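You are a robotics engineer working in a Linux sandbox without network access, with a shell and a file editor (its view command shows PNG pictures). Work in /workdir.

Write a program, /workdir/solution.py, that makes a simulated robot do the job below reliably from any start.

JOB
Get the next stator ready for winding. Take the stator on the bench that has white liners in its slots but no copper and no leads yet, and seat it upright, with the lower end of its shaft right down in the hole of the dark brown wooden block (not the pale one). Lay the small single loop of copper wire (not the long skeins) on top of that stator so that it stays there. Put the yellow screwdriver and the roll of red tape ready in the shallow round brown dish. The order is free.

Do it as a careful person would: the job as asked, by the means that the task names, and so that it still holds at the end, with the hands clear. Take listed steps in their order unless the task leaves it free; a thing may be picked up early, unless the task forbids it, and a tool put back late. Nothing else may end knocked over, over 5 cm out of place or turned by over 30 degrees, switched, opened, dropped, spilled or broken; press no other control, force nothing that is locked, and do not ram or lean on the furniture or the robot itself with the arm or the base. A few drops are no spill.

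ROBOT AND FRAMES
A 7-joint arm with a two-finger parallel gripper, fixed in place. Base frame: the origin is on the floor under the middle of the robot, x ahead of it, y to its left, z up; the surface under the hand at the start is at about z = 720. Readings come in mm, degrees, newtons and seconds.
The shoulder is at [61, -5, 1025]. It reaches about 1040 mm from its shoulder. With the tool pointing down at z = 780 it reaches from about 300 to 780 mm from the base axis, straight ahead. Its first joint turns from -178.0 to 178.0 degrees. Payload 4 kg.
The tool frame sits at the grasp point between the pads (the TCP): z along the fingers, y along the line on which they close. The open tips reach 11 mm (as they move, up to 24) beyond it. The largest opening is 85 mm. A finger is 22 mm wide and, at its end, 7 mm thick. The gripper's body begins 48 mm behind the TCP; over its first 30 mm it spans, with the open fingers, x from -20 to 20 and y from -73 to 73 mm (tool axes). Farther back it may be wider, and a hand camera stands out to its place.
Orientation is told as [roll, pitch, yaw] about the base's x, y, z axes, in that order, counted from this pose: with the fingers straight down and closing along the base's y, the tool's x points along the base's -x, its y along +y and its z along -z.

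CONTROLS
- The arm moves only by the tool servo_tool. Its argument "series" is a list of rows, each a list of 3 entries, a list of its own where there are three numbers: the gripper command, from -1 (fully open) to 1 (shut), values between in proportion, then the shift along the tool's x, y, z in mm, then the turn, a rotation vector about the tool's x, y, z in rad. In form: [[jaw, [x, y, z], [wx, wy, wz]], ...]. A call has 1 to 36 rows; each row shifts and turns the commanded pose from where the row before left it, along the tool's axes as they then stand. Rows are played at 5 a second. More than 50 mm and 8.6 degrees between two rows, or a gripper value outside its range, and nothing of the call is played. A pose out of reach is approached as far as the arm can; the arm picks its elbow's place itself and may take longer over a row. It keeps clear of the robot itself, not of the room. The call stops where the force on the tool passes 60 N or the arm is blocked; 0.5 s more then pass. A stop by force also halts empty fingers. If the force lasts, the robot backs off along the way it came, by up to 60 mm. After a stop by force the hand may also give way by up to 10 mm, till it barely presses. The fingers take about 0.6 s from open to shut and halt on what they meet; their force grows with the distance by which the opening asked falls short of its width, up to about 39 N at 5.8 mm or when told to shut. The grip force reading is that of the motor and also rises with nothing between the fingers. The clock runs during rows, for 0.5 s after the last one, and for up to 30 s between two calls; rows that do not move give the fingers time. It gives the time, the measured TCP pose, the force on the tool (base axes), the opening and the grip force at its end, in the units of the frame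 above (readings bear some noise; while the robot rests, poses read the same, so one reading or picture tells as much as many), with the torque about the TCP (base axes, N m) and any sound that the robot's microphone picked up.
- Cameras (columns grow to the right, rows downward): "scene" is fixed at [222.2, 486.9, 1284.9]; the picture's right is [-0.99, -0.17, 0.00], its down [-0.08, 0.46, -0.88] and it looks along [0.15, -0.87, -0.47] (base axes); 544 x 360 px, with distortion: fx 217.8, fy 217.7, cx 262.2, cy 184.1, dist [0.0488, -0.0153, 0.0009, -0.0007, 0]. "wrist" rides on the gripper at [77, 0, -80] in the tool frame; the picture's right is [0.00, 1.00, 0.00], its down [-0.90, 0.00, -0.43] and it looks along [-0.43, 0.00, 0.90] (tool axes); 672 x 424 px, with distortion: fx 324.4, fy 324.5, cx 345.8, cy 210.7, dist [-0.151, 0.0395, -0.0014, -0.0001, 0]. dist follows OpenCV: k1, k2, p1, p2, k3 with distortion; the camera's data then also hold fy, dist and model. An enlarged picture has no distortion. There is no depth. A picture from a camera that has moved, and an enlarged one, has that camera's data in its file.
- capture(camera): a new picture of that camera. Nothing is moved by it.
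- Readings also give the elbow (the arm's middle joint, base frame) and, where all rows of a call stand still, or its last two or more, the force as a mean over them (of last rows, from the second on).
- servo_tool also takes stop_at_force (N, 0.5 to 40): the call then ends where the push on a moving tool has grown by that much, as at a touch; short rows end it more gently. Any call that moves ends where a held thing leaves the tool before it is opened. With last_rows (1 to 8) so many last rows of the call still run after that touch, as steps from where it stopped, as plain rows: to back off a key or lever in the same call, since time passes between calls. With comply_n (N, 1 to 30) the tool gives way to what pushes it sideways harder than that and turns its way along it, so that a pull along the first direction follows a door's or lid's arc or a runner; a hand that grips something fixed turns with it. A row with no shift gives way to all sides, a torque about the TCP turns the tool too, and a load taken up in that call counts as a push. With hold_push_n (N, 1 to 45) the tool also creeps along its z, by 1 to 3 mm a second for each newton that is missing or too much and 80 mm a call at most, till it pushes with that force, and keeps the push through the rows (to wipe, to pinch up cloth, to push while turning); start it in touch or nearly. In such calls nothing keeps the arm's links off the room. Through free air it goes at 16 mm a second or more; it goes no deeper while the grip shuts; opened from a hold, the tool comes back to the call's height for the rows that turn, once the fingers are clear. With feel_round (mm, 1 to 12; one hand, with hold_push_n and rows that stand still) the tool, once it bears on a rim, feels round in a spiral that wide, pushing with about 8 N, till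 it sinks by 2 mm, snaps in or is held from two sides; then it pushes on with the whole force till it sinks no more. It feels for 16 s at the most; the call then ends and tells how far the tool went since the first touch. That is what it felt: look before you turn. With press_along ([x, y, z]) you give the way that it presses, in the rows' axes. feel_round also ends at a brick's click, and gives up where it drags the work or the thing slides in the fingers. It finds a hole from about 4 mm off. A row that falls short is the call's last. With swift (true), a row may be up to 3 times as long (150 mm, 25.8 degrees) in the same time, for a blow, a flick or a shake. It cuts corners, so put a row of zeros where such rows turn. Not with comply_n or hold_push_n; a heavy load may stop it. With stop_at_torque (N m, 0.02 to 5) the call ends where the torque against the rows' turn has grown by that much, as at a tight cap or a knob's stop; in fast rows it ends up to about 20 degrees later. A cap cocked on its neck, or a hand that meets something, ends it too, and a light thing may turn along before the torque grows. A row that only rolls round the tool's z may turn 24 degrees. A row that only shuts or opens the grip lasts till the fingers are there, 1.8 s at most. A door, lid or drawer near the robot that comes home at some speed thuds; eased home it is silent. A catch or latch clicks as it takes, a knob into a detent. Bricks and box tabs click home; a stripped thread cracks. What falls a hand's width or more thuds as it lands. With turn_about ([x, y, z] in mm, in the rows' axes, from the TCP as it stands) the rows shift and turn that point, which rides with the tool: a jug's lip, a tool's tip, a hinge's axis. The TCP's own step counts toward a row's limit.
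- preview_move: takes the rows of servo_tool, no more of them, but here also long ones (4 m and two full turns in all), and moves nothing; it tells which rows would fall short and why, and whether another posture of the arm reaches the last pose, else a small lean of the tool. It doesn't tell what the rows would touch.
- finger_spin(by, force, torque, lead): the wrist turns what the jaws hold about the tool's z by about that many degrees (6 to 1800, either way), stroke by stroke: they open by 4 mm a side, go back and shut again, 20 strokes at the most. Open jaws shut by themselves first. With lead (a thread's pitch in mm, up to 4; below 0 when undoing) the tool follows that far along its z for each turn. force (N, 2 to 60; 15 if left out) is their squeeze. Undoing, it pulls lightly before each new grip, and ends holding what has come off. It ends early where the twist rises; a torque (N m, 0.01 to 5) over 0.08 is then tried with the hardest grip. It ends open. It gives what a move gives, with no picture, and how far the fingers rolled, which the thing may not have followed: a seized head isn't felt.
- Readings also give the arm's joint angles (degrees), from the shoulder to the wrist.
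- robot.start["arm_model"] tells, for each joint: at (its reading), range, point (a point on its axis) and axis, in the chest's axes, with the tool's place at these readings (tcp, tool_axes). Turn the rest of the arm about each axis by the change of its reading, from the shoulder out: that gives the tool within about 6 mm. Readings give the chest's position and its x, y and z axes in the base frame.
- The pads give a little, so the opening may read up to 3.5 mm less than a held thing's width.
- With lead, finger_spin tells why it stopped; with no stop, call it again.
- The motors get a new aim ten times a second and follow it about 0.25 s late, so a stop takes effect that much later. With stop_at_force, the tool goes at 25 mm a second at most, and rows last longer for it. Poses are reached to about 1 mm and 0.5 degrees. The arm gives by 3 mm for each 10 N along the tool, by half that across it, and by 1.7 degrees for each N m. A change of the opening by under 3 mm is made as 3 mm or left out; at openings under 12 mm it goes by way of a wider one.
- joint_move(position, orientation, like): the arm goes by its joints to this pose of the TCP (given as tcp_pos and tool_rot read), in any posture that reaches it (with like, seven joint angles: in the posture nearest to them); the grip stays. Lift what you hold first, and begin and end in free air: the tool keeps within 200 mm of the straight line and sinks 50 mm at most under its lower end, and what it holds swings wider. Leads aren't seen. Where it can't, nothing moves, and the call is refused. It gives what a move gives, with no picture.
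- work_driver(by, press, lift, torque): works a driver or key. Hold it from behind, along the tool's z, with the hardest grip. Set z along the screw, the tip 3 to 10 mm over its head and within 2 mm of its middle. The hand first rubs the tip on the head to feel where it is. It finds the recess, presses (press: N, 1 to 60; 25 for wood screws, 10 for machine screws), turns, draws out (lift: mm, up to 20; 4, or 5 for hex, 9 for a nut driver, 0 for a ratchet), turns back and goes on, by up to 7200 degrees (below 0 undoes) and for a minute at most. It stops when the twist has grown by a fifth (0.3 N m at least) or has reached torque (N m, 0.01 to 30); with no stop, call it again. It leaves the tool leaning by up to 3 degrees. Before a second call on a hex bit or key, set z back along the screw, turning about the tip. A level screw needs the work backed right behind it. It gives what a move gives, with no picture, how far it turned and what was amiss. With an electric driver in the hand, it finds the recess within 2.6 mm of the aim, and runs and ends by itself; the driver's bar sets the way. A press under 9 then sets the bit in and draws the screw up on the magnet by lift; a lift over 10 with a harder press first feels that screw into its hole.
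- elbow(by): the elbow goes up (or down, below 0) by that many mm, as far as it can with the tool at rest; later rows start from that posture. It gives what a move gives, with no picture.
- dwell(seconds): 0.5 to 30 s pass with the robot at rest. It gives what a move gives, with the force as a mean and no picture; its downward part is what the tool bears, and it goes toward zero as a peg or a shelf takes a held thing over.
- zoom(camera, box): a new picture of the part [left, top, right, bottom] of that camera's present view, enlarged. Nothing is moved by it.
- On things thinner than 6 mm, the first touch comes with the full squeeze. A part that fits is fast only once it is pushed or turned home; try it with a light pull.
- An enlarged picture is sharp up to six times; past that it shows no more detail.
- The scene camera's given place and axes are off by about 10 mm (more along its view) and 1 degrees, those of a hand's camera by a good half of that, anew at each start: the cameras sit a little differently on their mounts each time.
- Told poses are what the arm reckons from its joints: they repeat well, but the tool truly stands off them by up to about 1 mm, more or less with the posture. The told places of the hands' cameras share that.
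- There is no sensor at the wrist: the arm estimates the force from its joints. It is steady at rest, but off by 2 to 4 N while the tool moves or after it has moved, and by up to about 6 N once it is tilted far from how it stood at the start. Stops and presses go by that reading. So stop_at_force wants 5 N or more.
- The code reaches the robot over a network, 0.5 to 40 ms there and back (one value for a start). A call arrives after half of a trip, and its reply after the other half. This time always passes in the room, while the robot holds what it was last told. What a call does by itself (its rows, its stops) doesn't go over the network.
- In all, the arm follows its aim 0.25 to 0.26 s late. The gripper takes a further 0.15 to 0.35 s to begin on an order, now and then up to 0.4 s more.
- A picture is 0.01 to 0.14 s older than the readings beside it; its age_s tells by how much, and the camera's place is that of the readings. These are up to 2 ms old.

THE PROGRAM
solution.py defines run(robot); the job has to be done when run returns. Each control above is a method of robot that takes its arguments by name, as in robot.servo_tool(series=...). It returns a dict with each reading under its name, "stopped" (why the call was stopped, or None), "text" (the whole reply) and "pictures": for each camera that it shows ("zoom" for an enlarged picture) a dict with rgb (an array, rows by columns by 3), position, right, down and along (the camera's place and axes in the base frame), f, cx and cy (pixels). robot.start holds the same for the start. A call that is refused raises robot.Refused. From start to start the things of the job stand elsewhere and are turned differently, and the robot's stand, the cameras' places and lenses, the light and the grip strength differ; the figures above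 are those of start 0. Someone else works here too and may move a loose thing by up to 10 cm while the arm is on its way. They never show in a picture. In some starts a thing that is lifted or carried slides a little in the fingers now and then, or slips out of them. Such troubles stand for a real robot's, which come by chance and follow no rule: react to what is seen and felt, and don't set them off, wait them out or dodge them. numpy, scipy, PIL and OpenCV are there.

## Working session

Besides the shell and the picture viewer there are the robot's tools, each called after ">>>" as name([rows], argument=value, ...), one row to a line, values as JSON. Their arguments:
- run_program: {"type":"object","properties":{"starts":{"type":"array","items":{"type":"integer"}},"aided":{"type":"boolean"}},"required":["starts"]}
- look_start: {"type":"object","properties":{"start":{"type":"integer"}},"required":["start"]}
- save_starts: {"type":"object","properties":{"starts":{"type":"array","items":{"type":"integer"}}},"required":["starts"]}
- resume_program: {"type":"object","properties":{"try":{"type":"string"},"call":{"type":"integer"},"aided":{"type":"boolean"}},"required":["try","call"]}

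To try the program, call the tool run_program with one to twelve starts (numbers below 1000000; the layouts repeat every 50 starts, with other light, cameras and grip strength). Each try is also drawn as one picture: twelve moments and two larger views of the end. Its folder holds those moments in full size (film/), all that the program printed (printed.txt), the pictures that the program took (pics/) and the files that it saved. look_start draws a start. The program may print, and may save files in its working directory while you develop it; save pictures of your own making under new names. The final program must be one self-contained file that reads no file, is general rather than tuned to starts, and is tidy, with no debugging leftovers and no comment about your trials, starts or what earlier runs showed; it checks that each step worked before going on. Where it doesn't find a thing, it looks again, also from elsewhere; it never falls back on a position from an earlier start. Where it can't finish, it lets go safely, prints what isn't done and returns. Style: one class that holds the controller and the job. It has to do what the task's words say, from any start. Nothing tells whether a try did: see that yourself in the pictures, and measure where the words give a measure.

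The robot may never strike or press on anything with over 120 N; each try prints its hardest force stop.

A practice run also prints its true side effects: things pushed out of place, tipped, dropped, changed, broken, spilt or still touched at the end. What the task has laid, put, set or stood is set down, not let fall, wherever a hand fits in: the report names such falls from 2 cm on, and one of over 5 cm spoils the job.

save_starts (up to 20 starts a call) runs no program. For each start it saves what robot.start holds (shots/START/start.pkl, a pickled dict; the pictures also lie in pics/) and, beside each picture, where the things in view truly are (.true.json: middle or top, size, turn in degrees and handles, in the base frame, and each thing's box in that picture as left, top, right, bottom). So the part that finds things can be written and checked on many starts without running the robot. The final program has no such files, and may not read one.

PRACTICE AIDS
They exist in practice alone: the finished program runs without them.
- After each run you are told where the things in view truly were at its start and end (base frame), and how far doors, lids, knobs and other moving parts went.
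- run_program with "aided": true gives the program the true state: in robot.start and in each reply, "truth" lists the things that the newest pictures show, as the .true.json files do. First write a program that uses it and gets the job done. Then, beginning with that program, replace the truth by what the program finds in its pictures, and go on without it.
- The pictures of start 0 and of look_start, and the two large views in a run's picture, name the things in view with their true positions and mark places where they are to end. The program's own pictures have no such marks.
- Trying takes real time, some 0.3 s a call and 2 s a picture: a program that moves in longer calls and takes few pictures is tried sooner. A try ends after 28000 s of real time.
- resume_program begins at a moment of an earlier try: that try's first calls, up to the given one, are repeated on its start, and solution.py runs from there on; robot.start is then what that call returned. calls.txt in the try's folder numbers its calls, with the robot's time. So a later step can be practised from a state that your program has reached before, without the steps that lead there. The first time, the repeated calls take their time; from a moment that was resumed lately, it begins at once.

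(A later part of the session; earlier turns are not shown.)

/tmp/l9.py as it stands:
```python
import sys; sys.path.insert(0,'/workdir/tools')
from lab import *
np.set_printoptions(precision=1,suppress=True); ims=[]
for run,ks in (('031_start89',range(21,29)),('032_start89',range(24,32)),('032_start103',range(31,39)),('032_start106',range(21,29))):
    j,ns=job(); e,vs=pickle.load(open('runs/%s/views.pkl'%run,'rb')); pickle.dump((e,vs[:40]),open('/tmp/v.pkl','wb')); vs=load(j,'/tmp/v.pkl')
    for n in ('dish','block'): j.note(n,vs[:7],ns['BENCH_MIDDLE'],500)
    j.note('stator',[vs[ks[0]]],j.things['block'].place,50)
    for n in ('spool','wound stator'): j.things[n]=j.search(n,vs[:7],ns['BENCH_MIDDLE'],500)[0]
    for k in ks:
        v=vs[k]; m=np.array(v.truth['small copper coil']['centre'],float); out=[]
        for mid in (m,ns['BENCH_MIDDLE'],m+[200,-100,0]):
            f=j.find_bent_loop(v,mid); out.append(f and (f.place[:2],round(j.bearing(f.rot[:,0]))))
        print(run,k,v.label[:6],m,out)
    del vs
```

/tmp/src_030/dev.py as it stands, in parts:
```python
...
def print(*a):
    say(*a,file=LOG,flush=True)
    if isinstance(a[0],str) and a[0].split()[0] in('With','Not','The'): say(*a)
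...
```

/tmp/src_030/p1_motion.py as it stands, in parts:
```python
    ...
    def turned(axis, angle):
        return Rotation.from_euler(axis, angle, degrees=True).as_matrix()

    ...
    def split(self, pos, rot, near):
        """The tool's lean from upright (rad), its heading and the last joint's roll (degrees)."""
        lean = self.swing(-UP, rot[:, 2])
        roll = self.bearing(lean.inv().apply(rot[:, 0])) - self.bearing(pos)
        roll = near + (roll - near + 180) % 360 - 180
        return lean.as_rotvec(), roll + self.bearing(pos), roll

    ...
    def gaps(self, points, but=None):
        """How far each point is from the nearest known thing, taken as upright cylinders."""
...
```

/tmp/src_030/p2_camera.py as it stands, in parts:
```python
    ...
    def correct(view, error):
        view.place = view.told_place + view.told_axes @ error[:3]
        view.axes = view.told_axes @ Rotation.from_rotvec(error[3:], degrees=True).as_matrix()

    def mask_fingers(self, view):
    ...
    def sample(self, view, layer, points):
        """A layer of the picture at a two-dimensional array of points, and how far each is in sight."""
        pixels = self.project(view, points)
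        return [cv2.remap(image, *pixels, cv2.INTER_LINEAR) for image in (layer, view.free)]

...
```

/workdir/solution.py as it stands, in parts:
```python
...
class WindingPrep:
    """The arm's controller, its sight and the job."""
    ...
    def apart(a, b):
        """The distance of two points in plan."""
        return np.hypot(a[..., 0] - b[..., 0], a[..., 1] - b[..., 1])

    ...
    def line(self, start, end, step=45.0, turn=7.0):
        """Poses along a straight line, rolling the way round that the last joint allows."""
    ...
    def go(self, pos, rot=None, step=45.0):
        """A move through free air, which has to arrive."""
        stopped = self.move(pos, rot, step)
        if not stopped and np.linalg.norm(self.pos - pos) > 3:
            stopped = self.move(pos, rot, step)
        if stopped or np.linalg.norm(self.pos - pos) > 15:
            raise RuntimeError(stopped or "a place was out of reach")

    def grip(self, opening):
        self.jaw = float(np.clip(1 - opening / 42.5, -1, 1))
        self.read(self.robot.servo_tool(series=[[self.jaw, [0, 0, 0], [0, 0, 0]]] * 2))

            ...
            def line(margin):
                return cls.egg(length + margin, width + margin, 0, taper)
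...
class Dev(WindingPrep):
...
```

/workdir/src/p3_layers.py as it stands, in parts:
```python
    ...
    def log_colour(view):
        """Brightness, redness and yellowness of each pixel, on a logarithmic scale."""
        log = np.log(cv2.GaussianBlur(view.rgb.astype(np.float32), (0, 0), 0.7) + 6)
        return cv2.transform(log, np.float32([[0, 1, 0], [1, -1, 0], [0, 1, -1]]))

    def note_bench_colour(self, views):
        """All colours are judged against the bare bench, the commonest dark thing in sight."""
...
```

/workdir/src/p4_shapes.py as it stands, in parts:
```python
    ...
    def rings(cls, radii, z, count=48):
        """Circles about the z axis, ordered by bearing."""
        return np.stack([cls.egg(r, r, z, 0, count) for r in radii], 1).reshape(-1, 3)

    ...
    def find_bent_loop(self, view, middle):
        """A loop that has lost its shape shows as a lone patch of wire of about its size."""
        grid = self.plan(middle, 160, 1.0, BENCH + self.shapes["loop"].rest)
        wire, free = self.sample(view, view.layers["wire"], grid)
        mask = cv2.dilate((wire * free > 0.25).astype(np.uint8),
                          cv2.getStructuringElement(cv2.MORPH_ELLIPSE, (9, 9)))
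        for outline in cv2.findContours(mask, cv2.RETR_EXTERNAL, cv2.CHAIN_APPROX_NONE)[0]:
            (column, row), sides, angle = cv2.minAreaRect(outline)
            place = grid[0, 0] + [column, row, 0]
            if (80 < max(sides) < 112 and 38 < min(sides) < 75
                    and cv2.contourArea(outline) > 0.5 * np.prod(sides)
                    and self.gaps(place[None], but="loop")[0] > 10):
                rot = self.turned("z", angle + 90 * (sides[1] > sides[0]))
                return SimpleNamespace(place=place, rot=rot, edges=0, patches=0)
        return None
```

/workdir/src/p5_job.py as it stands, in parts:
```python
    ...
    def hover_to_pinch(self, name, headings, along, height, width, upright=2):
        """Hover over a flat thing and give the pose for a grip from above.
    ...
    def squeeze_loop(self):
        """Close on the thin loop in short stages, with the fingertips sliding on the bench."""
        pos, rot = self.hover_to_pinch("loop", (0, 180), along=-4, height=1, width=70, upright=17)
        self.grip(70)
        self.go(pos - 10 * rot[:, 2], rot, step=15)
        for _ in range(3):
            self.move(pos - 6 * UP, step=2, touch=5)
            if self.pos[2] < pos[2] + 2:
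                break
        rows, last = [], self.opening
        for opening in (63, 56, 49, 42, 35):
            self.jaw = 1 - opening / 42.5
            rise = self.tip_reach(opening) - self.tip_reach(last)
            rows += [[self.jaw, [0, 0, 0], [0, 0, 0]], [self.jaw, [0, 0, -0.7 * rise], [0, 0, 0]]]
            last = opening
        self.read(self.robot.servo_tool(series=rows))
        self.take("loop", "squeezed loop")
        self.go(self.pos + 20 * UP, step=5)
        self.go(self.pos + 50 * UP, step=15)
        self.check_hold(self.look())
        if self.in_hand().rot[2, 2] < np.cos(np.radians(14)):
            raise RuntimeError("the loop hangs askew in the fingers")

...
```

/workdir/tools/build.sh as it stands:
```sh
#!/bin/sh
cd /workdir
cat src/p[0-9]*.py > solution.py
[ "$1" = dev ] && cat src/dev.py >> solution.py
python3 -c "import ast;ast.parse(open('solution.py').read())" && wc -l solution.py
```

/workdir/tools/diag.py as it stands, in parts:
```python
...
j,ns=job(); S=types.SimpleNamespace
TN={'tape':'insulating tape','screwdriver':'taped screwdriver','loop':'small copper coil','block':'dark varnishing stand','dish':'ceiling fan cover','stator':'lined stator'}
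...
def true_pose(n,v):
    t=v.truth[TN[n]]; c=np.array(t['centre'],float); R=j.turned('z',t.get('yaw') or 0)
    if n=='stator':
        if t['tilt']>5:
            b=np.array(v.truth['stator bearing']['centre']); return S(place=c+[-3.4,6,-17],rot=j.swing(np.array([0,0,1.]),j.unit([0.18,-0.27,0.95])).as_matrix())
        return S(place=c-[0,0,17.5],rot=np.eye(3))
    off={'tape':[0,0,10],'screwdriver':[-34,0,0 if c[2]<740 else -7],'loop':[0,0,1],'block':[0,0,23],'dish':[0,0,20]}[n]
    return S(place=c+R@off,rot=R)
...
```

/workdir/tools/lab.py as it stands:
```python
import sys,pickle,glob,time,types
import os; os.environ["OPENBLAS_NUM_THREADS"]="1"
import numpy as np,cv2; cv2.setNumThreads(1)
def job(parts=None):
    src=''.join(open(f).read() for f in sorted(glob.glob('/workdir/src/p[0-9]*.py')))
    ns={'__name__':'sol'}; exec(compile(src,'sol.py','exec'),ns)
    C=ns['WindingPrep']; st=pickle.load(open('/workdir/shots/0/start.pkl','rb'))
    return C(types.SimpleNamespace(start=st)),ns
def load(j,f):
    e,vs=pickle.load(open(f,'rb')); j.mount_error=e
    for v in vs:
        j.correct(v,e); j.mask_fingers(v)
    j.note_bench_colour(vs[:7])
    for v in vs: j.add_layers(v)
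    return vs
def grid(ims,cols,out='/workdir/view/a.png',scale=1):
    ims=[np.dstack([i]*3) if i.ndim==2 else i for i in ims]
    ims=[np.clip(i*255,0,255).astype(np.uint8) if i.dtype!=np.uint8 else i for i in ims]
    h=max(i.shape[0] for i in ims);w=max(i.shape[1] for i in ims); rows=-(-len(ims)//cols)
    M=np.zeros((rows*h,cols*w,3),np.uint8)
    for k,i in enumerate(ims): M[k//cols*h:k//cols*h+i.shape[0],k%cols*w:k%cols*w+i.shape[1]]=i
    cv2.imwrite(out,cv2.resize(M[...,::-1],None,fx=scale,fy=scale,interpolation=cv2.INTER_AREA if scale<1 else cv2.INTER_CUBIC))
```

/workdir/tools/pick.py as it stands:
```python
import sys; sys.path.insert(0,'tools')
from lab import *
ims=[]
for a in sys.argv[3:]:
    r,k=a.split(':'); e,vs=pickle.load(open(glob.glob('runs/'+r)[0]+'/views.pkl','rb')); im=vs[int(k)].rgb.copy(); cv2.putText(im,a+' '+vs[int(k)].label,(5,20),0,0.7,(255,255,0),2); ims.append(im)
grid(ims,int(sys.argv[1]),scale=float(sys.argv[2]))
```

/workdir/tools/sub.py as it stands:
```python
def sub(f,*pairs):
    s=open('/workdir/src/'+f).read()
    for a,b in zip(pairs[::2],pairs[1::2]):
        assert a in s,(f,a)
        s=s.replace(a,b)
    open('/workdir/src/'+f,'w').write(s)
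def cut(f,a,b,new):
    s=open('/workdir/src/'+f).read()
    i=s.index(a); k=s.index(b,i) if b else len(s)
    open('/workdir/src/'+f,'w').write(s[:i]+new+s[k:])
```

View /workdir/view/a.png

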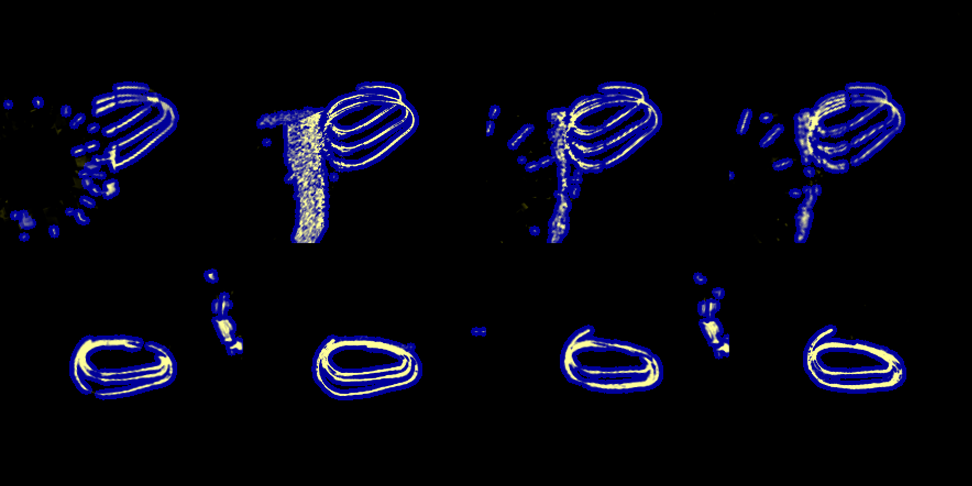

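```bash
cd /workdir; python3 - <<'E'
import sys; sys.path.insert(0,'/workdir/tools')
from sub import *
sub('p4_shapes.py','''        mask = cv2.dilate((wire * free > 0.25).astype(np.uint8),
''','''        bare = self.gaps(grid.reshape(-1, 3), but="loop").reshape(wire.shape) > -12
        mask = cv2.dilate((wire * free * bare > 0.25).astype(np.uint8),
''','''            place = grid[0, 0] + [column, row, 0]
            if (80 < max(sides) < 112 and 38 < min(sides) < 75
                    and cv2.contourArea(outline) > 0.5 * np.prod(sides)
                    and self.gaps(place[None], but="loop")[0] > 10):
                rot = self.turned("z", angle + 90 * (sides[1] > sides[0]))
''','''            place = grid[0, 0] + [column, row, 0]
            if (78 < max(sides) < 112 and 38 < min(sides) < 78
                    and cv2.contourArea(outline) > 0.5 * np.prod(sides)
                    and self.gaps(place[None], but="loop")[0] > 10):
                rot = self.turned("z", angle + 90 * (sides[1] > sides[0]))
''')
E
sed -i "s/^for run,ks in .*/for run,ks in (('033_start106',range(30,38)),('032_start106',range(21,29)),('033_start105',(23,24,25,30,31))):/; s/for mid in (m,ns\['BENCH_MIDDLE'\],m+\[200,-100,0\])/for mid in (m,m+[60,-60,0],m+[-60,60,0])/" /tmp/l9.py; python3 /tmp/l9.py
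```

```text
033_start106 30 overlo [524. 135. 724.] [(array([524.8, 138.2]), 146), (array([524.8, 138.2]), 146), (array([524.8, 138.2]), 146)]
033_start106 31 hover [524. 135. 724.] [(array([524.5, 136. ]), 153), (array([524.5, 136. ]), 153), (array([524.5, 136. ]), 153)]
033_start106 32 overlo [524. 135. 724.] [None, None, None]
033_start106 33 overlo [524. 135. 724.] [(array([526.9, 137.1]), 152), (array([526.9, 137.1]), 152), (array([526.9, 137.1]), 152)]
033_start106 34 hover [524. 135. 724.] [(array([524.2, 138.1]), 154), (array([524.2, 138.1]), 154), (array([524.2, 138.1]), 154)]
033_start106 35 overlo [524. 135. 724.] [(array([523.8, 138.9]), 154), (array([523.8, 138.9]), 154), (array([523.8, 138.9]), 154)]
033_start106 36 overlo [524. 135. 724.] [(array([525.6, 137.2]), 153), (array([525.6, 137.2]), 153), (array([525.6, 137.2]), 153)]
033_start106 37 look_o [524. 135. 724.] [None, None, None]
032_start106 21 overlo [522. 146. 725.] [(array([532.8, 156.1]), 96), (array([532.8, 156.1]), 96), (array([532.8, 156.1]), 96)]
032_start106 22 overlo [522. 146. 725.] [None, None, None]
032_start106 23 overlo [522. 146. 725.] [(array([524.8, 148.2]), 152), (array([524.8, 148.2]), 152), (array([524.8, 148.2]), 152)]
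032_start106 24 look_o [522. 146. 725.] [None, None, None]
032_start106 25 look_o [522. 146. 725.] [None, None, None]
032_start106 26 look_o [522. 146. 725.] [None, None, None]
032_start106 27 look_o [522. 146. 725.] [None, None, None]
032_start106 28 look_o [522. 146. 725.] [None, None, None]
033_start105 23 overlo [712. -36. 724.] [None, None, None]
033_start105 24 overlo [712. -36. 724.] [(array([713.5, -33.5]), 180), (array([713.5, -33.5]), 180), (array([713.5, -33.5]), 180)]
033_start105 25 hover [712. -36. 724.] [(array([714.1, -32.6]), 2), (array([714.1, -32.6]), 2), (array([714.1, -32.6]), 2)]
033_start105 30 overlo [712. -38. 725.] [(array([715.3, -36.3]), 22), (array([715.3, -36.3]), 22), (array([715.3, -36.3]), 22)]
033_start105 31 hover [712. -38. 725.] [(array([714.6, -35.5]), 22), (array([714.6, -35.5]), 22), (array([714.6, -35.5]), 22)]
```

```bash
cd /workdir; python3 - <<'E'
import sys; sys.path.insert(0,'/workdir/tools')
from sub import *
sub('p5_job.py','''        pos, rot = self.hover_to_pinch("loop", (0, 180), along=-4, height=1, width=70, upright=17)
        self.grip(70)
''','''        widest = 77 if "loop" in self.left else 70
        pos, rot = self.hover_to_pinch("loop", (0, 180), along=-4, height=1, width=widest, upright=17)
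        self.grip(widest)
''','for opening in (63, 56, 49, 42, 35):','for opening in range(widest - 7, 34, -7):')
E
cat > src/inject.py <<'E'

import os
SC={106:('loop',1,0.8),108:('loop',1,0.1),109:('loop',1,0.3),110:('loop',1,0.65),111:('screwdriver',1,0.65),112:('tape',1,0.55),
    113:('screwdriver',1,0.25),114:('screwdriver',1,0.75),115:('tape',1,0.62),116:('stator',1,0.3),117:('stator',1,0.75),118:('stator',2,0.3)}
def _go(s,pos,rot=None,step=45.0):
    sc=SC.get(int(os.getcwd().rsplit('start',1)[1]))
    if sc and s.held and s.held.name==sc[0] and s.apart(pos,s.pos)>80:
        s.n_long=getattr(s,'n_long',0)+1
        if s.n_long==sc[1]:
            P=s.line((s.pos,s.rot),(pos,s.rot if rot is None else rot),5,1); WindingPrep.go(s,*P[int(sc[2]*(len(P)-1))],step)
            w=s.opening; s.grip(w+25); s.grip(w-8); s.held.gone=True; raise RuntimeError('INJECTED drop')
    WindingPrep.go(s,pos,rot,step)
Dev.go=_go
E
tools/build.sh dev; cat src/inject.py >> solution.py
```

```text
1139 solution.py
```

>>> run_program(starts=[106,108,109,110,111,112], aided=true)

```text
start 106: the program ran to its end; ended at 872 s after 442 calls; force stops 1, the hardest at 72 N; side effects: none; picture: runs/034_start106/film.png
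truly, at the start (base frame, mm): taped screwdriver middle [706.0, -68.0, 729.0], turned 21.0 degrees; ceiling fan cover middle [331.0, -61.0, 740.0], turned -35.0 degrees; insulating tape middle [402.0, -509.0, 729.0], turned 69.0 degrees; lined stator middle [909.0, 133.0, 776.0], turned -81.0 degrees; dark varnishing stand bore top [430.0, 180.0, 744.0], turned -90.0 degrees; small copper coil middle [714.0, 66.0, 723.0]; dark varnishing stand middle [430.0, 180.0, 742.0], turned -90.0 degrees; stator lead middle [827.0, 37.0, 825.0]; stator lead middle [831.0, 64.0, 810.0]; stator lead middle [837.0, 69.0, 808.0]; woven sack middle [757.0, 7.0, 721.0], its own corners [[537.0, 296.0, 721.0], [558.0, -281.0, 722.0], [982.0, -298.0, 721.0], [995.0, 316.0, 721.0]], 100% lying open; flowered oilcloth middle [761.0, -7.0, 720.0], its own corners [[549.0, 286.0, 720.0], [566.0, -307.0, 720.0], [978.0, -313.0, 720.0], [985.0, 294.0, 720.0]], 100% lying open; half-wound stator middle [820.0, 32.0, 778.0], turned -91.0 degrees; pliers handle middle [756.0, -121.0, 730.0], turned to -0.0 degrees (shut 0.0, open 32.0); tool drawer middle [410.0, -1.0, 586.0], slid to 0.0 (shut 0.0, open 320.0)
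truly, at the end (base frame, mm): taped screwdriver middle [303.0, -60.0, 751.0], turned -154.0 degrees; ceiling fan cover middle [331.0, -61.0, 740.0], turned -35.0 degrees; insulating tape middle [331.0, -107.0, 736.0], turned 83.0 degrees; lined stator middle [435.0, 177.0, 802.0], turned 47.0 degrees; small copper coil middle [516.0, 141.0, 751.0]; stator bearing middle [435.0, 177.0, 799.0], turned to -0.1 degrees (shut 0.0, open 360.0); dark varnishing stand middle [433.0, 179.0, 742.0], turned -90.0 degrees; woven sack middle [757.0, 7.0, 721.0], its own corners [[538.0, 296.0, 721.0], [558.0, -280.0, 722.0], [982.0, -298.0, 721.0], [995.0, 316.0, 721.0]], 100% lying open; flowered oilcloth middle [761.0, -7.0, 720.0], its own corners [[549.0, 285.0, 720.0], [566.0, -307.0, 720.0], [978.0, -313.0, 720.0], [985.0, 294.0, 720.0]], 100% lying open; half-wound stator middle [820.0, 32.0, 778.0], turned -91.0 degrees; tool drawer middle [410.0, -1.0, 586.0], slid to 0.0 (shut 0.0, open 320.0); pliers handle middle [756.0, -121.0, 730.0], turned to 0.0 degrees (shut 0.0, open 32.0)
truly, parts that move: pliers handle turns from 0 (shut) to 32 (open) degrees: -0 at the start, -0 to -0 on the way, 0 at the end; tool drawer slides from 0 (shut) to 320 (open) mm: 0 at the start, 0 to 0 on the way, 0 at the end; stator bearing turns from 0 (shut) to 360 (open) degrees: 0 at the start, -0.1 to 0.2 on the way, -0.1 at the end; tape drawer slides from 0 (shut) to 320 (open) mm: 0 at the start, 0 to 0 on the way, 0 at the end
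With the loop: INJECTED drop.
With the loop: the loop is not to be found.
With the loop: the loop is not to be found.
With the loop: the loop was not seen to lie still.
With the loop: stopped in row 2: the force on the tool passed its limit at 72 N (the readings are from after the stop); the commanded pose is now the measured one.
With the loop: the loop was not seen to lie still.
With the loop: the loop was not seen to lie still.
With the loop: the loop was not seen to lie still.
With the loop: the loop is not to be found.
With the loop: the loop is not to be found.
Not done: loop.

start 108: the program ran to its end; ended at 271 s after 139 calls; force stops 0; side effects: none; picture: runs/034_start108/film.png
truly, at the start (base frame, mm): taped screwdriver middle [706.0, -118.0, 729.0], turned 21.0 degrees; ceiling fan cover middle [297.0, -99.0, 740.0], turned 75.0 degrees; insulating tape middle [465.0, -393.0, 729.0], turned -81.0 degrees; lined stator middle [909.0, 83.0, 776.0], turned -81.0 degrees; dark varnishing stand bore top [430.0, 130.0, 744.0], turned -90.0 degrees; small copper coil middle [714.0, 16.0, 723.0]; dark varnishing stand middle [430.0, 130.0, 742.0], turned -90.0 degrees; stator lead middle [827.0, -13.0, 825.0]
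truly, at the end (base frame, mm): taped screwdriver middle [279.0, -76.0, 751.0], turned 90.0 degrees; ceiling fan cover middle [297.0, -99.0, 740.0], turned 75.0 degrees; insulating tape middle [342.0, -100.0, 735.0], turned -158.0 degrees; lined stator middle [431.0, 131.0, 802.0], turned 41.0 degrees; small copper coil middle [435.0, 132.0, 791.0]; stator bearing middle [431.0, 131.0, 799.0], turned to -0.2 degrees (shut 0.0, open 360.0); dark varnishing stand middle [430.0, 130.0, 742.0], turned -90.0 degrees; tool drawer middle [410.0, -51.0, 586.0], slid to 0.0 (shut 0.0, open 320.0); woven sack middle [757.0, -44.0, 721.0], its own corners [[541.0, 243.0, 721.0], [558.0, -330.0, 722.0], [982.0, -347.0, 721.0], [995.0, 264.0, 721.0]], 100% lying open; flowered oilcloth middle [761.0, -57.0, 720.0], its own corners [[550.0, 232.0, 720.0], [566.0, -357.0, 720.0], [978.0, -362.0, 720.0], [985.0, 242.0, 720.0]], 100% lying open
truly, parts that move: pliers handle turns from 0 (shut) to 32 (open) degrees: -0 at the start, -0 to -0 on the way, -0 at the end; stator bearing turns from 0 (shut) to 360 (open) degrees: 0 at the start, -0.2 to 0 on the way, -0.2 at the end; tape drawer slides from 0 (shut) to 320 (open) mm: 0 at the start, 0 to 0 on the way, 0 at the end; tool drawer slides from 0 (shut) to 320 (open) mm: 0 at the start, 0 to 0 on the way, 0 at the end
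With the loop: INJECTED drop.
The job is done.

start 109: the program ran to its end; ended at 269 s after 137 calls; force stops 0; side effects: none; picture: runs/034_start109/film.png
truly, at the start (base frame, mm): taped screwdriver middle [706.0, -168.0, 729.0], turned 21.0 degrees; ceiling fan cover middle [300.0, -269.0, 740.0], turned -13.0 degrees; insulating tape middle [565.0, -547.0, 729.0], turned 46.0 degrees; lined stator middle [909.0, 33.0, 776.0], turned -81.0 degrees; dark varnishing stand bore top [430.0, 80.0, 744.0], turned -90.0 degrees; small copper coil middle [714.0, -34.0, 723.0]; dark varnishing stand middle [430.0, 80.0, 742.0], turned -90.0 degrees
truly, at the end (base frame, mm): taped screwdriver middle [313.0, -248.0, 751.0], turned 33.0 degrees; ceiling fan cover middle [300.0, -269.0, 740.0], turned -13.0 degrees; insulating tape middle [341.0, -293.0, 737.0], turned 47.0 degrees; lined stator middle [432.0, 80.0, 802.0], turned 38.0 degrees; dark varnishing stand bore top [430.0, 80.0, 744.0], turned -90.0 degrees; small copper coil middle [440.0, 85.0, 791.0]; stator bearing middle [432.0, 80.0, 799.0], turned to 0.3 degrees (shut 0.0, open 360.0); dark varnishing stand middle [430.0, 80.0, 742.0], turned -90.0 degrees; woven sack middle [758.0, -93.0, 721.0], its own corners [[538.0, 193.0, 721.0], [558.0, -375.0, 722.0], [982.0, -397.0, 721.0], [995.0, 215.0, 721.0]], 100% lying open
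truly, parts that move: pliers handle turns from 0 (shut) to 32 (open) degrees: -0 at the start, -0 to -0 on the way, 0 at the end; stator bearing turns from 0 (shut) to 360 (open) degrees: 0 at the start, 0 to 0.3 on the way, 0.3 at the end
With the loop: INJECTED drop.
The job is done.

start 110: the program ran to its end; ended at 600 s after 319 calls; force stops 0; side effects: none; picture: runs/034_start110/film.png
truly, at the start (base frame, mm): taped screwdriver middle [706.0, -168.0, 729.0], turned 21.0 degrees; ceiling fan cover middle [356.0, -192.0, 740.0], turned 116.0 degrees; insulating tape middle [265.0, -523.0, 729.0], turned 13.0 degrees; lined stator middle [909.0, 33.0, 776.0], turned -81.0 degrees; dark varnishing stand bore top [430.0, 80.0, 744.0], turned -90.0 degrees; small copper coil middle [714.0, -34.0, 723.0]; pliers handle middle [756.0, -221.0, 730.0], turned to -0.0 degrees (shut 0.0, open 32.0)
truly, at the end (base frame, mm): taped screwdriver middle [383.0, -200.0, 751.0], turned 12.0 degrees; ceiling fan cover middle [356.0, -192.0, 740.0], turned 116.0 degrees; insulating tape middle [265.0, -523.0, 729.0], turned 13.0 degrees; lined stator middle [431.0, 81.0, 802.0], turned 38.0 degrees; small copper coil middle [433.0, 81.0, 795.0]; stator bearing middle [431.0, 81.0, 799.0], turned to 0.8 degrees (shut 0.0, open 360.0); dark varnishing stand middle [430.0, 80.0, 742.0], turned -90.0 degrees; tool drawer middle [410.0, -101.0, 586.0], slid to 0.0 (shut 0.0, open 320.0); woven sack middle [758.0, -93.0, 722.0], its own corners [[538.0, 192.0, 721.0], [558.0, -373.0, 722.0], [981.0, -397.0, 721.0], [995.0, 214.0, 721.0]], 98% lying open; stator lead middle [827.0, -63.0, 825.0]; flowered oilcloth middle [762.0, -106.0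, 720.0], its own corners [[549.0, 180.0, 720.0], [565.0, -396.0, 720.0], [978.0, -412.0, 720.0], [985.0, 192.0, 720.0]], 100% lying open
truly, parts that move: pliers handle turns from 0 (shut) to 32 (open) degrees: -0 at the start, -0 to -0 on the way, 0 at the end; stator bearing turns from 0 (shut) to 360 (open) degrees: 0 at the start, 0 to 0.8 on the way, 0.8 at the end; tool drawer slides from 0 (shut) to 320 (open) mm: 0 at the start, 0 to 0 on the way, 0 at the end; tape drawer slides from 0 (shut) to 320 (open) mm: 0 at the start, 0 to 0 on the way, 0 at the end
With the tape: the tape is not to be found.
With the tape: the tape is not to be found.
With the tape: the tape is not to be found.
With the tape: the tape is not to be found.
With the tape: the tape is not to be found.
With the loop: INJECTED drop.
With the loop: the loop hangs askew in the fingers.
With the loop: stopped in row 2: the held thing left the tool; the commanded pose is now the measured one.
With the tape: the tape is not to be found.
With the tape: the tape is not to be found.
With the tape: the tape is not to be found.
With the tape: the tape is not to be found.
With the tape: the tape is not to be found.
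Not done: tape.

start 111: the program ran to its end; ended at 291 s after 158 calls; force stops 0; side effects: none; picture: runs/034_start111/film.png
truly, at the start (base frame, mm): taped screwdriver middle [706.0, -118.0, 729.0], turned 21.0 degrees; ceiling fan cover middle [315.0, -225.0, 740.0], turned -60.0 degrees; insulating tape middle [505.0, -465.0, 729.0], turned -101.0 degrees; lined stator middle [909.0, 83.0, 776.0], turned -81.0 degrees; dark varnishing stand bore top [430.0, 130.0, 744.0], turned -90.0 degrees; small copper coil middle [714.0, 16.0, 723.0]; dark varnishing stand middle [430.0, 130.0, 742.0], turned -90.0 degrees
truly, at the end (base frame, mm): taped screwdriver middle [344.0, -232.0, 751.0], turned 13.0 degrees; ceiling fan cover middle [315.0, -225.0, 740.0], turned -60.0 degrees; insulating tape middle [327.0, -182.0, 736.0], turned -91.0 degrees; lined stator middle [430.0, 129.0, 802.0], turned 42.0 degrees; small copper coil middle [433.0, 131.0, 794.0]; stator bearing middle [430.0, 129.0, 799.0], turned to 0.0 degrees (shut 0.0, open 360.0); dark varnishing stand middle [430.0, 130.0, 742.0], turned -90.0 degrees; tool drawer middle [410.0, -51.0, 586.0], slid to 0.0 (shut 0.0, open 320.0); woven sack middle [757.0, -43.0, 721.0], its own corners [[537.0, 246.0, 721.0], [558.0, -330.0, 722.0], [982.0, -348.0, 721.0], [995.0, 266.0, 721.0]], 100% lying open; stator lead middle [832.0, 9.0, 812.0]; flowered oilcloth middle [761.0, -57.0, 720.0], its own corners [[549.0, 236.0, 720.0], [566.0, -357.0, 720.0], [978.0, -363.0, 720.0], [985.0, 244.0, 720.0]], 100% lying open; stator lead middle [838.0, 13.0, 811.0]
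truly, parts that move: pliers handle turns from 0 (shut) to 32 (open) degrees: -0 at the start, -0 to -0 on the way, 0 at the end; stator bearing turns from 0 (shut) to 360 (open) degrees: 0 at the start, 0 to 0 on the way, 0 at the end; tool drawer slides from 0 (shut) to 320 (open) mm: 0 at the start, 0 to 0 on the way, 0 at the end
With the screwdriver: stopped in row 2: the held thing left the tool; the commanded pose is now the measured one.
With the screwdriver: INJECTED drop.
The job is done.

start 112: the program ran to its end; ended at 519 s after 273 calls; force stops 0; side effects: insulating tape was let fall 4 cm into its place; picture: runs/034_start112/film.png
truly, at the start (base frame, mm): taped screwdriver middle [706.0, -168.0, 729.0], turned 21.0 degrees; ceiling fan cover middle [331.0, -193.0, 740.0], turned -60.0 degrees; insulating tape middle [325.0, -388.0, 729.0], turned -160.0 degrees; lined stator middle [909.0, 33.0, 776.0], turned -81.0 degrees; dark varnishing stand bore top [430.0, 80.0, 744.0], turned -90.0 degrees; small copper coil middle [714.0, -34.0, 723.0]; dark varnishing stand middle [430.0, 80.0, 742.0], turned -90.0 degrees
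truly, at the end (base frame, mm): taped screwdriver middle [360.0, -196.0, 751.0], turned 31.0 degrees; ceiling fan cover middle [331.0, -193.0, 740.0], turned -60.0 degrees; insulating tape middle [344.0, -256.0, 753.0], turned -159.0 degrees; lined stator middle [431.0, 80.0, 802.0], turned 39.0 degrees; small copper coil middle [432.0, 83.0, 795.0]; stator bearing middle [431.0, 80.0, 799.0], turned to 0.1 degrees (shut 0.0, open 360.0); dark varnishing stand middle [430.0, 80.0, 742.0], turned -90.0 degrees; tool drawer middle [410.0, -101.0, 586.0], slid to 0.0 (shut 0.0, open 320.0); woven sack middle [757.0, -93.0, 721.0], its own corners [[539.0, 196.0, 721.0], [558.0, -381.0, 722.0], [982.0, -398.0, 721.0], [995.0, 216.0, 721.0]], 100% lying open; flowered oilcloth middle [762.0, -107.0, 720.0], its own corners [[550.0, 185.0, 720.0], [566.0, -407.0, 720.0], [978.0, -413.0, 720.0], [985.0, 194.0, 720.0]], 100% lying open
truly, parts that move: pliers handle turns from 0 (shut) to 32 (open) degrees: -0 at the start, -0 to -0 on the way, 0 at the end; stator bearing turns from 0 (shut) to 360 (open) degrees: 0 at the start, 0 to 0.1 on the way, 0.1 at the end; tape drawer slides from 0 (shut) to 320 (open) mm: 0 at the start, 0 to 0 on the way, 0 at the end; tool drawer slides from 0 (shut) to 320 (open) mm: 0 at the start, 0 to 0 on the way, 0 at the end
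With the tape: INJECTED drop.
With the tape: the tape is not to be found.
With the tape: the tape is not to be found.
With the tape: the tape is not to be found.
With the tape: the tape is not to be found.
With the tape: the tape is not to be found.
With the tape: the tape is not to be found.
With the tape: the tape is not to be found.
With the tape: the tape is not to be found.
With the tape: the tape is not to be found.
Not done: tape.
```

```bash
cd /workdir; sed -n '1,70p' runs/034_start110/log.txt | grep -v 'servo\|truth' | cut -c1-150; grep -B16 -m1 '72 N' runs/034_start106/log.txt | cut -c1-170; python3 tools/pick.py 2 0.9 034_start110:0 034_start110:2 034_start110:3 034_start110:1
```

```text
  #1 LOOK 0 survey
  #4 LOOK 1 survey
  #6 LOOK 2 look_over_bench
  #9 LOOK 3 look_over_bench
  #11 LOOK 4 look_over_bench
  #13 LOOK 5 look_over_bench
  #15 LOOK 6 look_over_bench
MATCHES 1419
NOTE dish (array([ 359.3, -193.1,  760. ]), 'yaw 0 tilt 0.0 p0.75 e0.50')
NOTE block (array([429.9,  79.3, 765. ]), 'yaw 0 tilt 0.0 p0.65 e0.74')
NOTE tape False
NOTE screwdriver (array([ 672.8, -180.6,  730. ]), 'yaw 22 tilt 0.0 p0.89 e0.56')
NOTE stator (array([905.9,  38.4, 758.3]), 'yaw -1 tilt 19.0 p0.95 e0.58')
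NOTE loop (array([714.8, -35. , 724. ]), 'yaw 1 tilt 0.0 p0.85 e0.74')
CAL [-1.6  0.4 -4.4 -0.  -0.8  0.7] [45.8  2.1  1.5] [('spool', array([887.5, 150. , 812. ]), 0.84), ('wound stator', array([817.5, -72.5, 765. ]), 0.
  #18 LOOK 7 overlook
NOTE dish (array([ 354.4, -192.8,  760. ]), 'yaw 0 tilt 0.0 p0.71 e0.49')
NOTE tape False
  #21 LOOK 8 look_over_bench
  #23 LOOK 9 look_over_bench
  #25 LOOK 10 look_over_bench
  #27 LOOK 11 look_over_bench
  #29 LOOK 12 look_over_bench
NOTE tape False
NOTE tape False
NOTE tape False
NOTE tape False
NOTE tape False
NOTE tape False
With the tape: the tape is not to be found.
  #34 LOOK 13 overlook
NOTE dish (array([ 355. , -193.1,  760. ]), 'yaw 0 tilt 0.0 p0.71 e0.46')
NOTE tape False
  #38 LOOK 14 look_over_bench
  #40 LOOK 15 look_over_bench
  #42 LOOK 16 look_over_bench
  #44 LOOK 17 look_over_bench
  #46 LOOK 18 look_over_bench
NOTE tape False
NOTE tape False
NOTE tape False
NOTE tape False
NOTE tape False
NOTE loop False
  #230 servo t=464 [505.8 147.9 800.5] [ -0.  -0. 136.] op 85.1 F [-0.4  0.7  0.4] q [ -8  48 -42 100  40  49 -96] 
  #231 servo t=466 [505.  148.6 892.9] [ -0.  16. 140.] op 85.1 F [2.8 0.8 0.4] q [   1   34  -40  103   46   55 -105] 
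  #232 LOOK 63 overlook
NOTE loop (array([502.9, 143.2, 724. ]), 'yaw -39 tilt 0.0 p0.63 e0.40')
  #233 servo t=468 [499.5 146.2 798.6] [  0.  -0. 141.] op 85.1 F [ 0.5 -0.2 -0.1] q [ -8  48 -43 100  42  49 -94] 
  #234 servo t=469 [499.5 146.3 800.3] [  0.   0. 141.] op 85.1 F [ 0.6 -0.4 -0.2] q [ -8  48 -43 100  42  49 -94] 
  #235 LOOK 64 hover
NOTE loop (array([516.2, 155.8, 724. ]), 'yaw 76 tilt 0.0 p0.00 e0.00')
  #236 servo t=471 [500.  146.  836.7] [  0.   0. 141.] op 85.1 F [-0.3  0.3 -0.4] q [-10  44 -45  99  38  54 -91] 
  #237 servo t=474 [515.3 151.6 835.7] [ 0. -0. 76.] op 85.1 F [-0.3 -0.1 -0.3] q [   0   41  -29   96   24   50 -143] 
  #238 servo t=475 [514.4 151.9 799.7] [ 0.  0. 76.] op 85.1 F [ 0.6 -0.6 -0.7] q [   2   44  -26   98   26   45 -145] 
  #239 LOOK 65 hover
NOTE loop (array([507.1, 155.7, 724. ]), 'yaw 132 tilt 0.0 p0.57 e0.39')
  #240 servo t=478 [514.5 151.8 800.1] [ 0.  0. 76.] op 77.3 F [ 0.5 -0.5 -0.6] q [   2   44  -26   98   26   45 -145] 
  #241 servo t=480 [509.6 159.3 769.2] [  0.   0. 132.] op 76.8 F [-9.6  4.4 47.6] q [  -4   51  -39   98   42   47 -103] 
  #242 servo t=481 [510.5 165.8 780.9] [  1.   0. 132.] op 81.7 F [-3.4  8.1 23.4] q [  -3   50  -39   96   40   50 -102] stopped in row 2: the force on the tool passed i
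```

View /workdir/view/a.png

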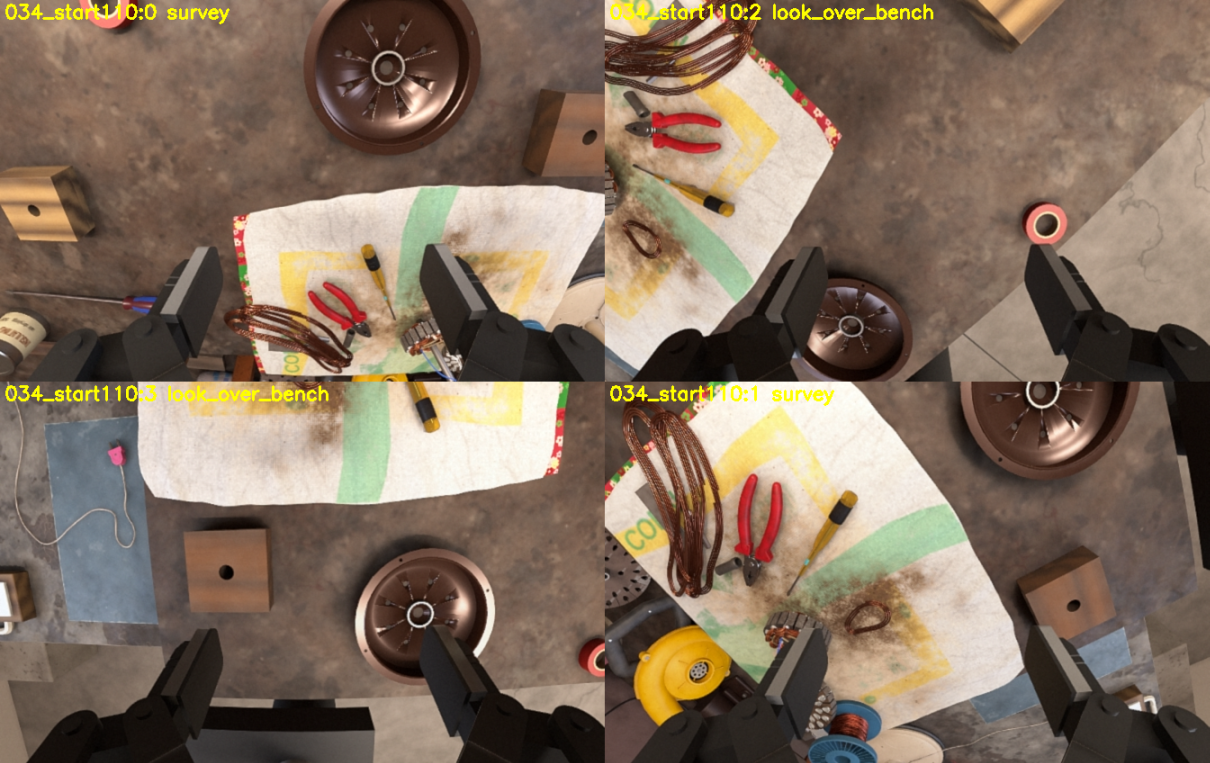

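```bash
cd /workdir; cat > /tmp/t1.py <<'E'
import sys; sys.path.insert(0,'/workdir/tools')
from diag import *
out=[]
for r in sorted(glob.glob('/workdir/runs/0[123]*/views.pkl')):
    e,vs=pickle.load(open(r,'rb')); vs=vs[:8]
    if len(vs)<8 or not hasattr(vs[0],'told_place'): continue
    T={}
    for v in vs[:7]: T.update(v.truth)
    if TN['tape'] not in T: continue
    for v in vs: j.correct(v,e); j.mask_fingers(v)
    j.note_bench_colour(vs[:7])
    for k,v in enumerate(vs):
        g=true_pose('tape',S(truth=v.truth if TN['tape'] in v.truth else T))
        c,f=j.sample(v,j.log_colour(v)-j.bench_colour,(g.place+j.rings([24,26],0,24))[None]); f=f[0]>.99
        if f.mean()>0.6: out.append((r.split('/')[-2],k,*np.median(c[0][f],0),*j.bench_colour))
pickle.dump(out,open('/tmp/tape_cols.pkl','wb'))
out.sort(key=lambda o:o[3])
for o in out[:25]: print(o[0],o[1],np.array(o[2:]))
a=np.array([o[2:] for o in out]); print(len(a)); print(np.percentile(a,[0,1,5,50,95,99,100],axis=0))
E
time python3 /tmp/t1.py
```

```text
028_start73 2 [ 0.78  0.21 -0.14  4.14  0.17  0.09]
034_start110 2 [ 0.38  0.35 -0.06  4.58  0.21  0.15]
024_start60 2 [ 0.31  0.4  -0.07  4.55  0.23  0.16]
029_start74 2 [ 0.31  0.45 -0.08  4.43  0.21  0.16]
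010_start13 2 [ 0.54  0.47 -0.1   4.28  0.19  0.16]
033_start107 2 [ 0.21  0.49 -0.05  4.6   0.26  0.15]
022_start52 4 [ 0.32  0.51 -0.04  4.46  0.25  0.2 ]
021_start35 2 [ 0.28  0.53 -0.03  4.5   0.17  0.13]
014_start0 2 [ 0.25  0.54 -0.06  4.27  0.16  0.16]
032_start106 2 [ 0.37  0.55 -0.06  4.21  0.22  0.19]
034_start112 2 [ 0.25  0.55 -0.05  4.52  0.2   0.14]
034_start106 2 [ 0.34  0.55 -0.05  4.22  0.21  0.19]
033_start106 2 [ 0.37  0.55 -0.06  4.2   0.22  0.19]
024_start60 3 [ 0.14  0.56 -0.05  4.55  0.23  0.16]
024_start65 2 [ 0.42  0.56 -0.09  4.18  0.25  0.19]
014_start2 4 [ 0.26  0.56 -0.05  4.34  0.19  0.16]
033_start107 7 [ 0.11  0.57 -0.06  4.6   0.26  0.15]
016_start15 2 [ 0.34  0.57 -0.08  4.16  0.21  0.17]
034_start108 4 [ 0.23  0.57 -0.06  4.28  0.19  0.15]
019_start15 2 [ 0.33  0.57 -0.08  4.16  0.21  0.17]
015_start13 2 [ 0.35  0.59 -0.08  4.28  0.19  0.16]
022_start52 3 [ 0.11  0.59 -0.04  4.46  0.25  0.2 ]
022_start52 2 [ 0.19  0.59 -0.06  4.46  0.25  0.2 ]
016_start21 2 [ 0.14  0.6  -0.08  4.25  0.22  0.17]
029_start74 3 [ 0.11  0.6  -0.06  4.43  0.21  0.16]
382
[[-0.53  0.21 -0.14  4.03  0.12  0.03]
 [-0.42  0.46 -0.08  4.03  0.12  0.05]
 [-0.31  0.57 -0.07  4.16  0.15  0.07]
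 [-0.03  0.8  -0.03  4.34  0.19  0.13]
 [ 0.23  1.02  0.02  4.52  0.25  0.19]
 [ 0.37  1.06  0.05  4.56  0.27  0.2 ]
 [ 0.78  1.1   0.05  4.6   0.6   0.4 ]]
real	0m16.832s
user	0m10.592s
sys	0m3.574s
```

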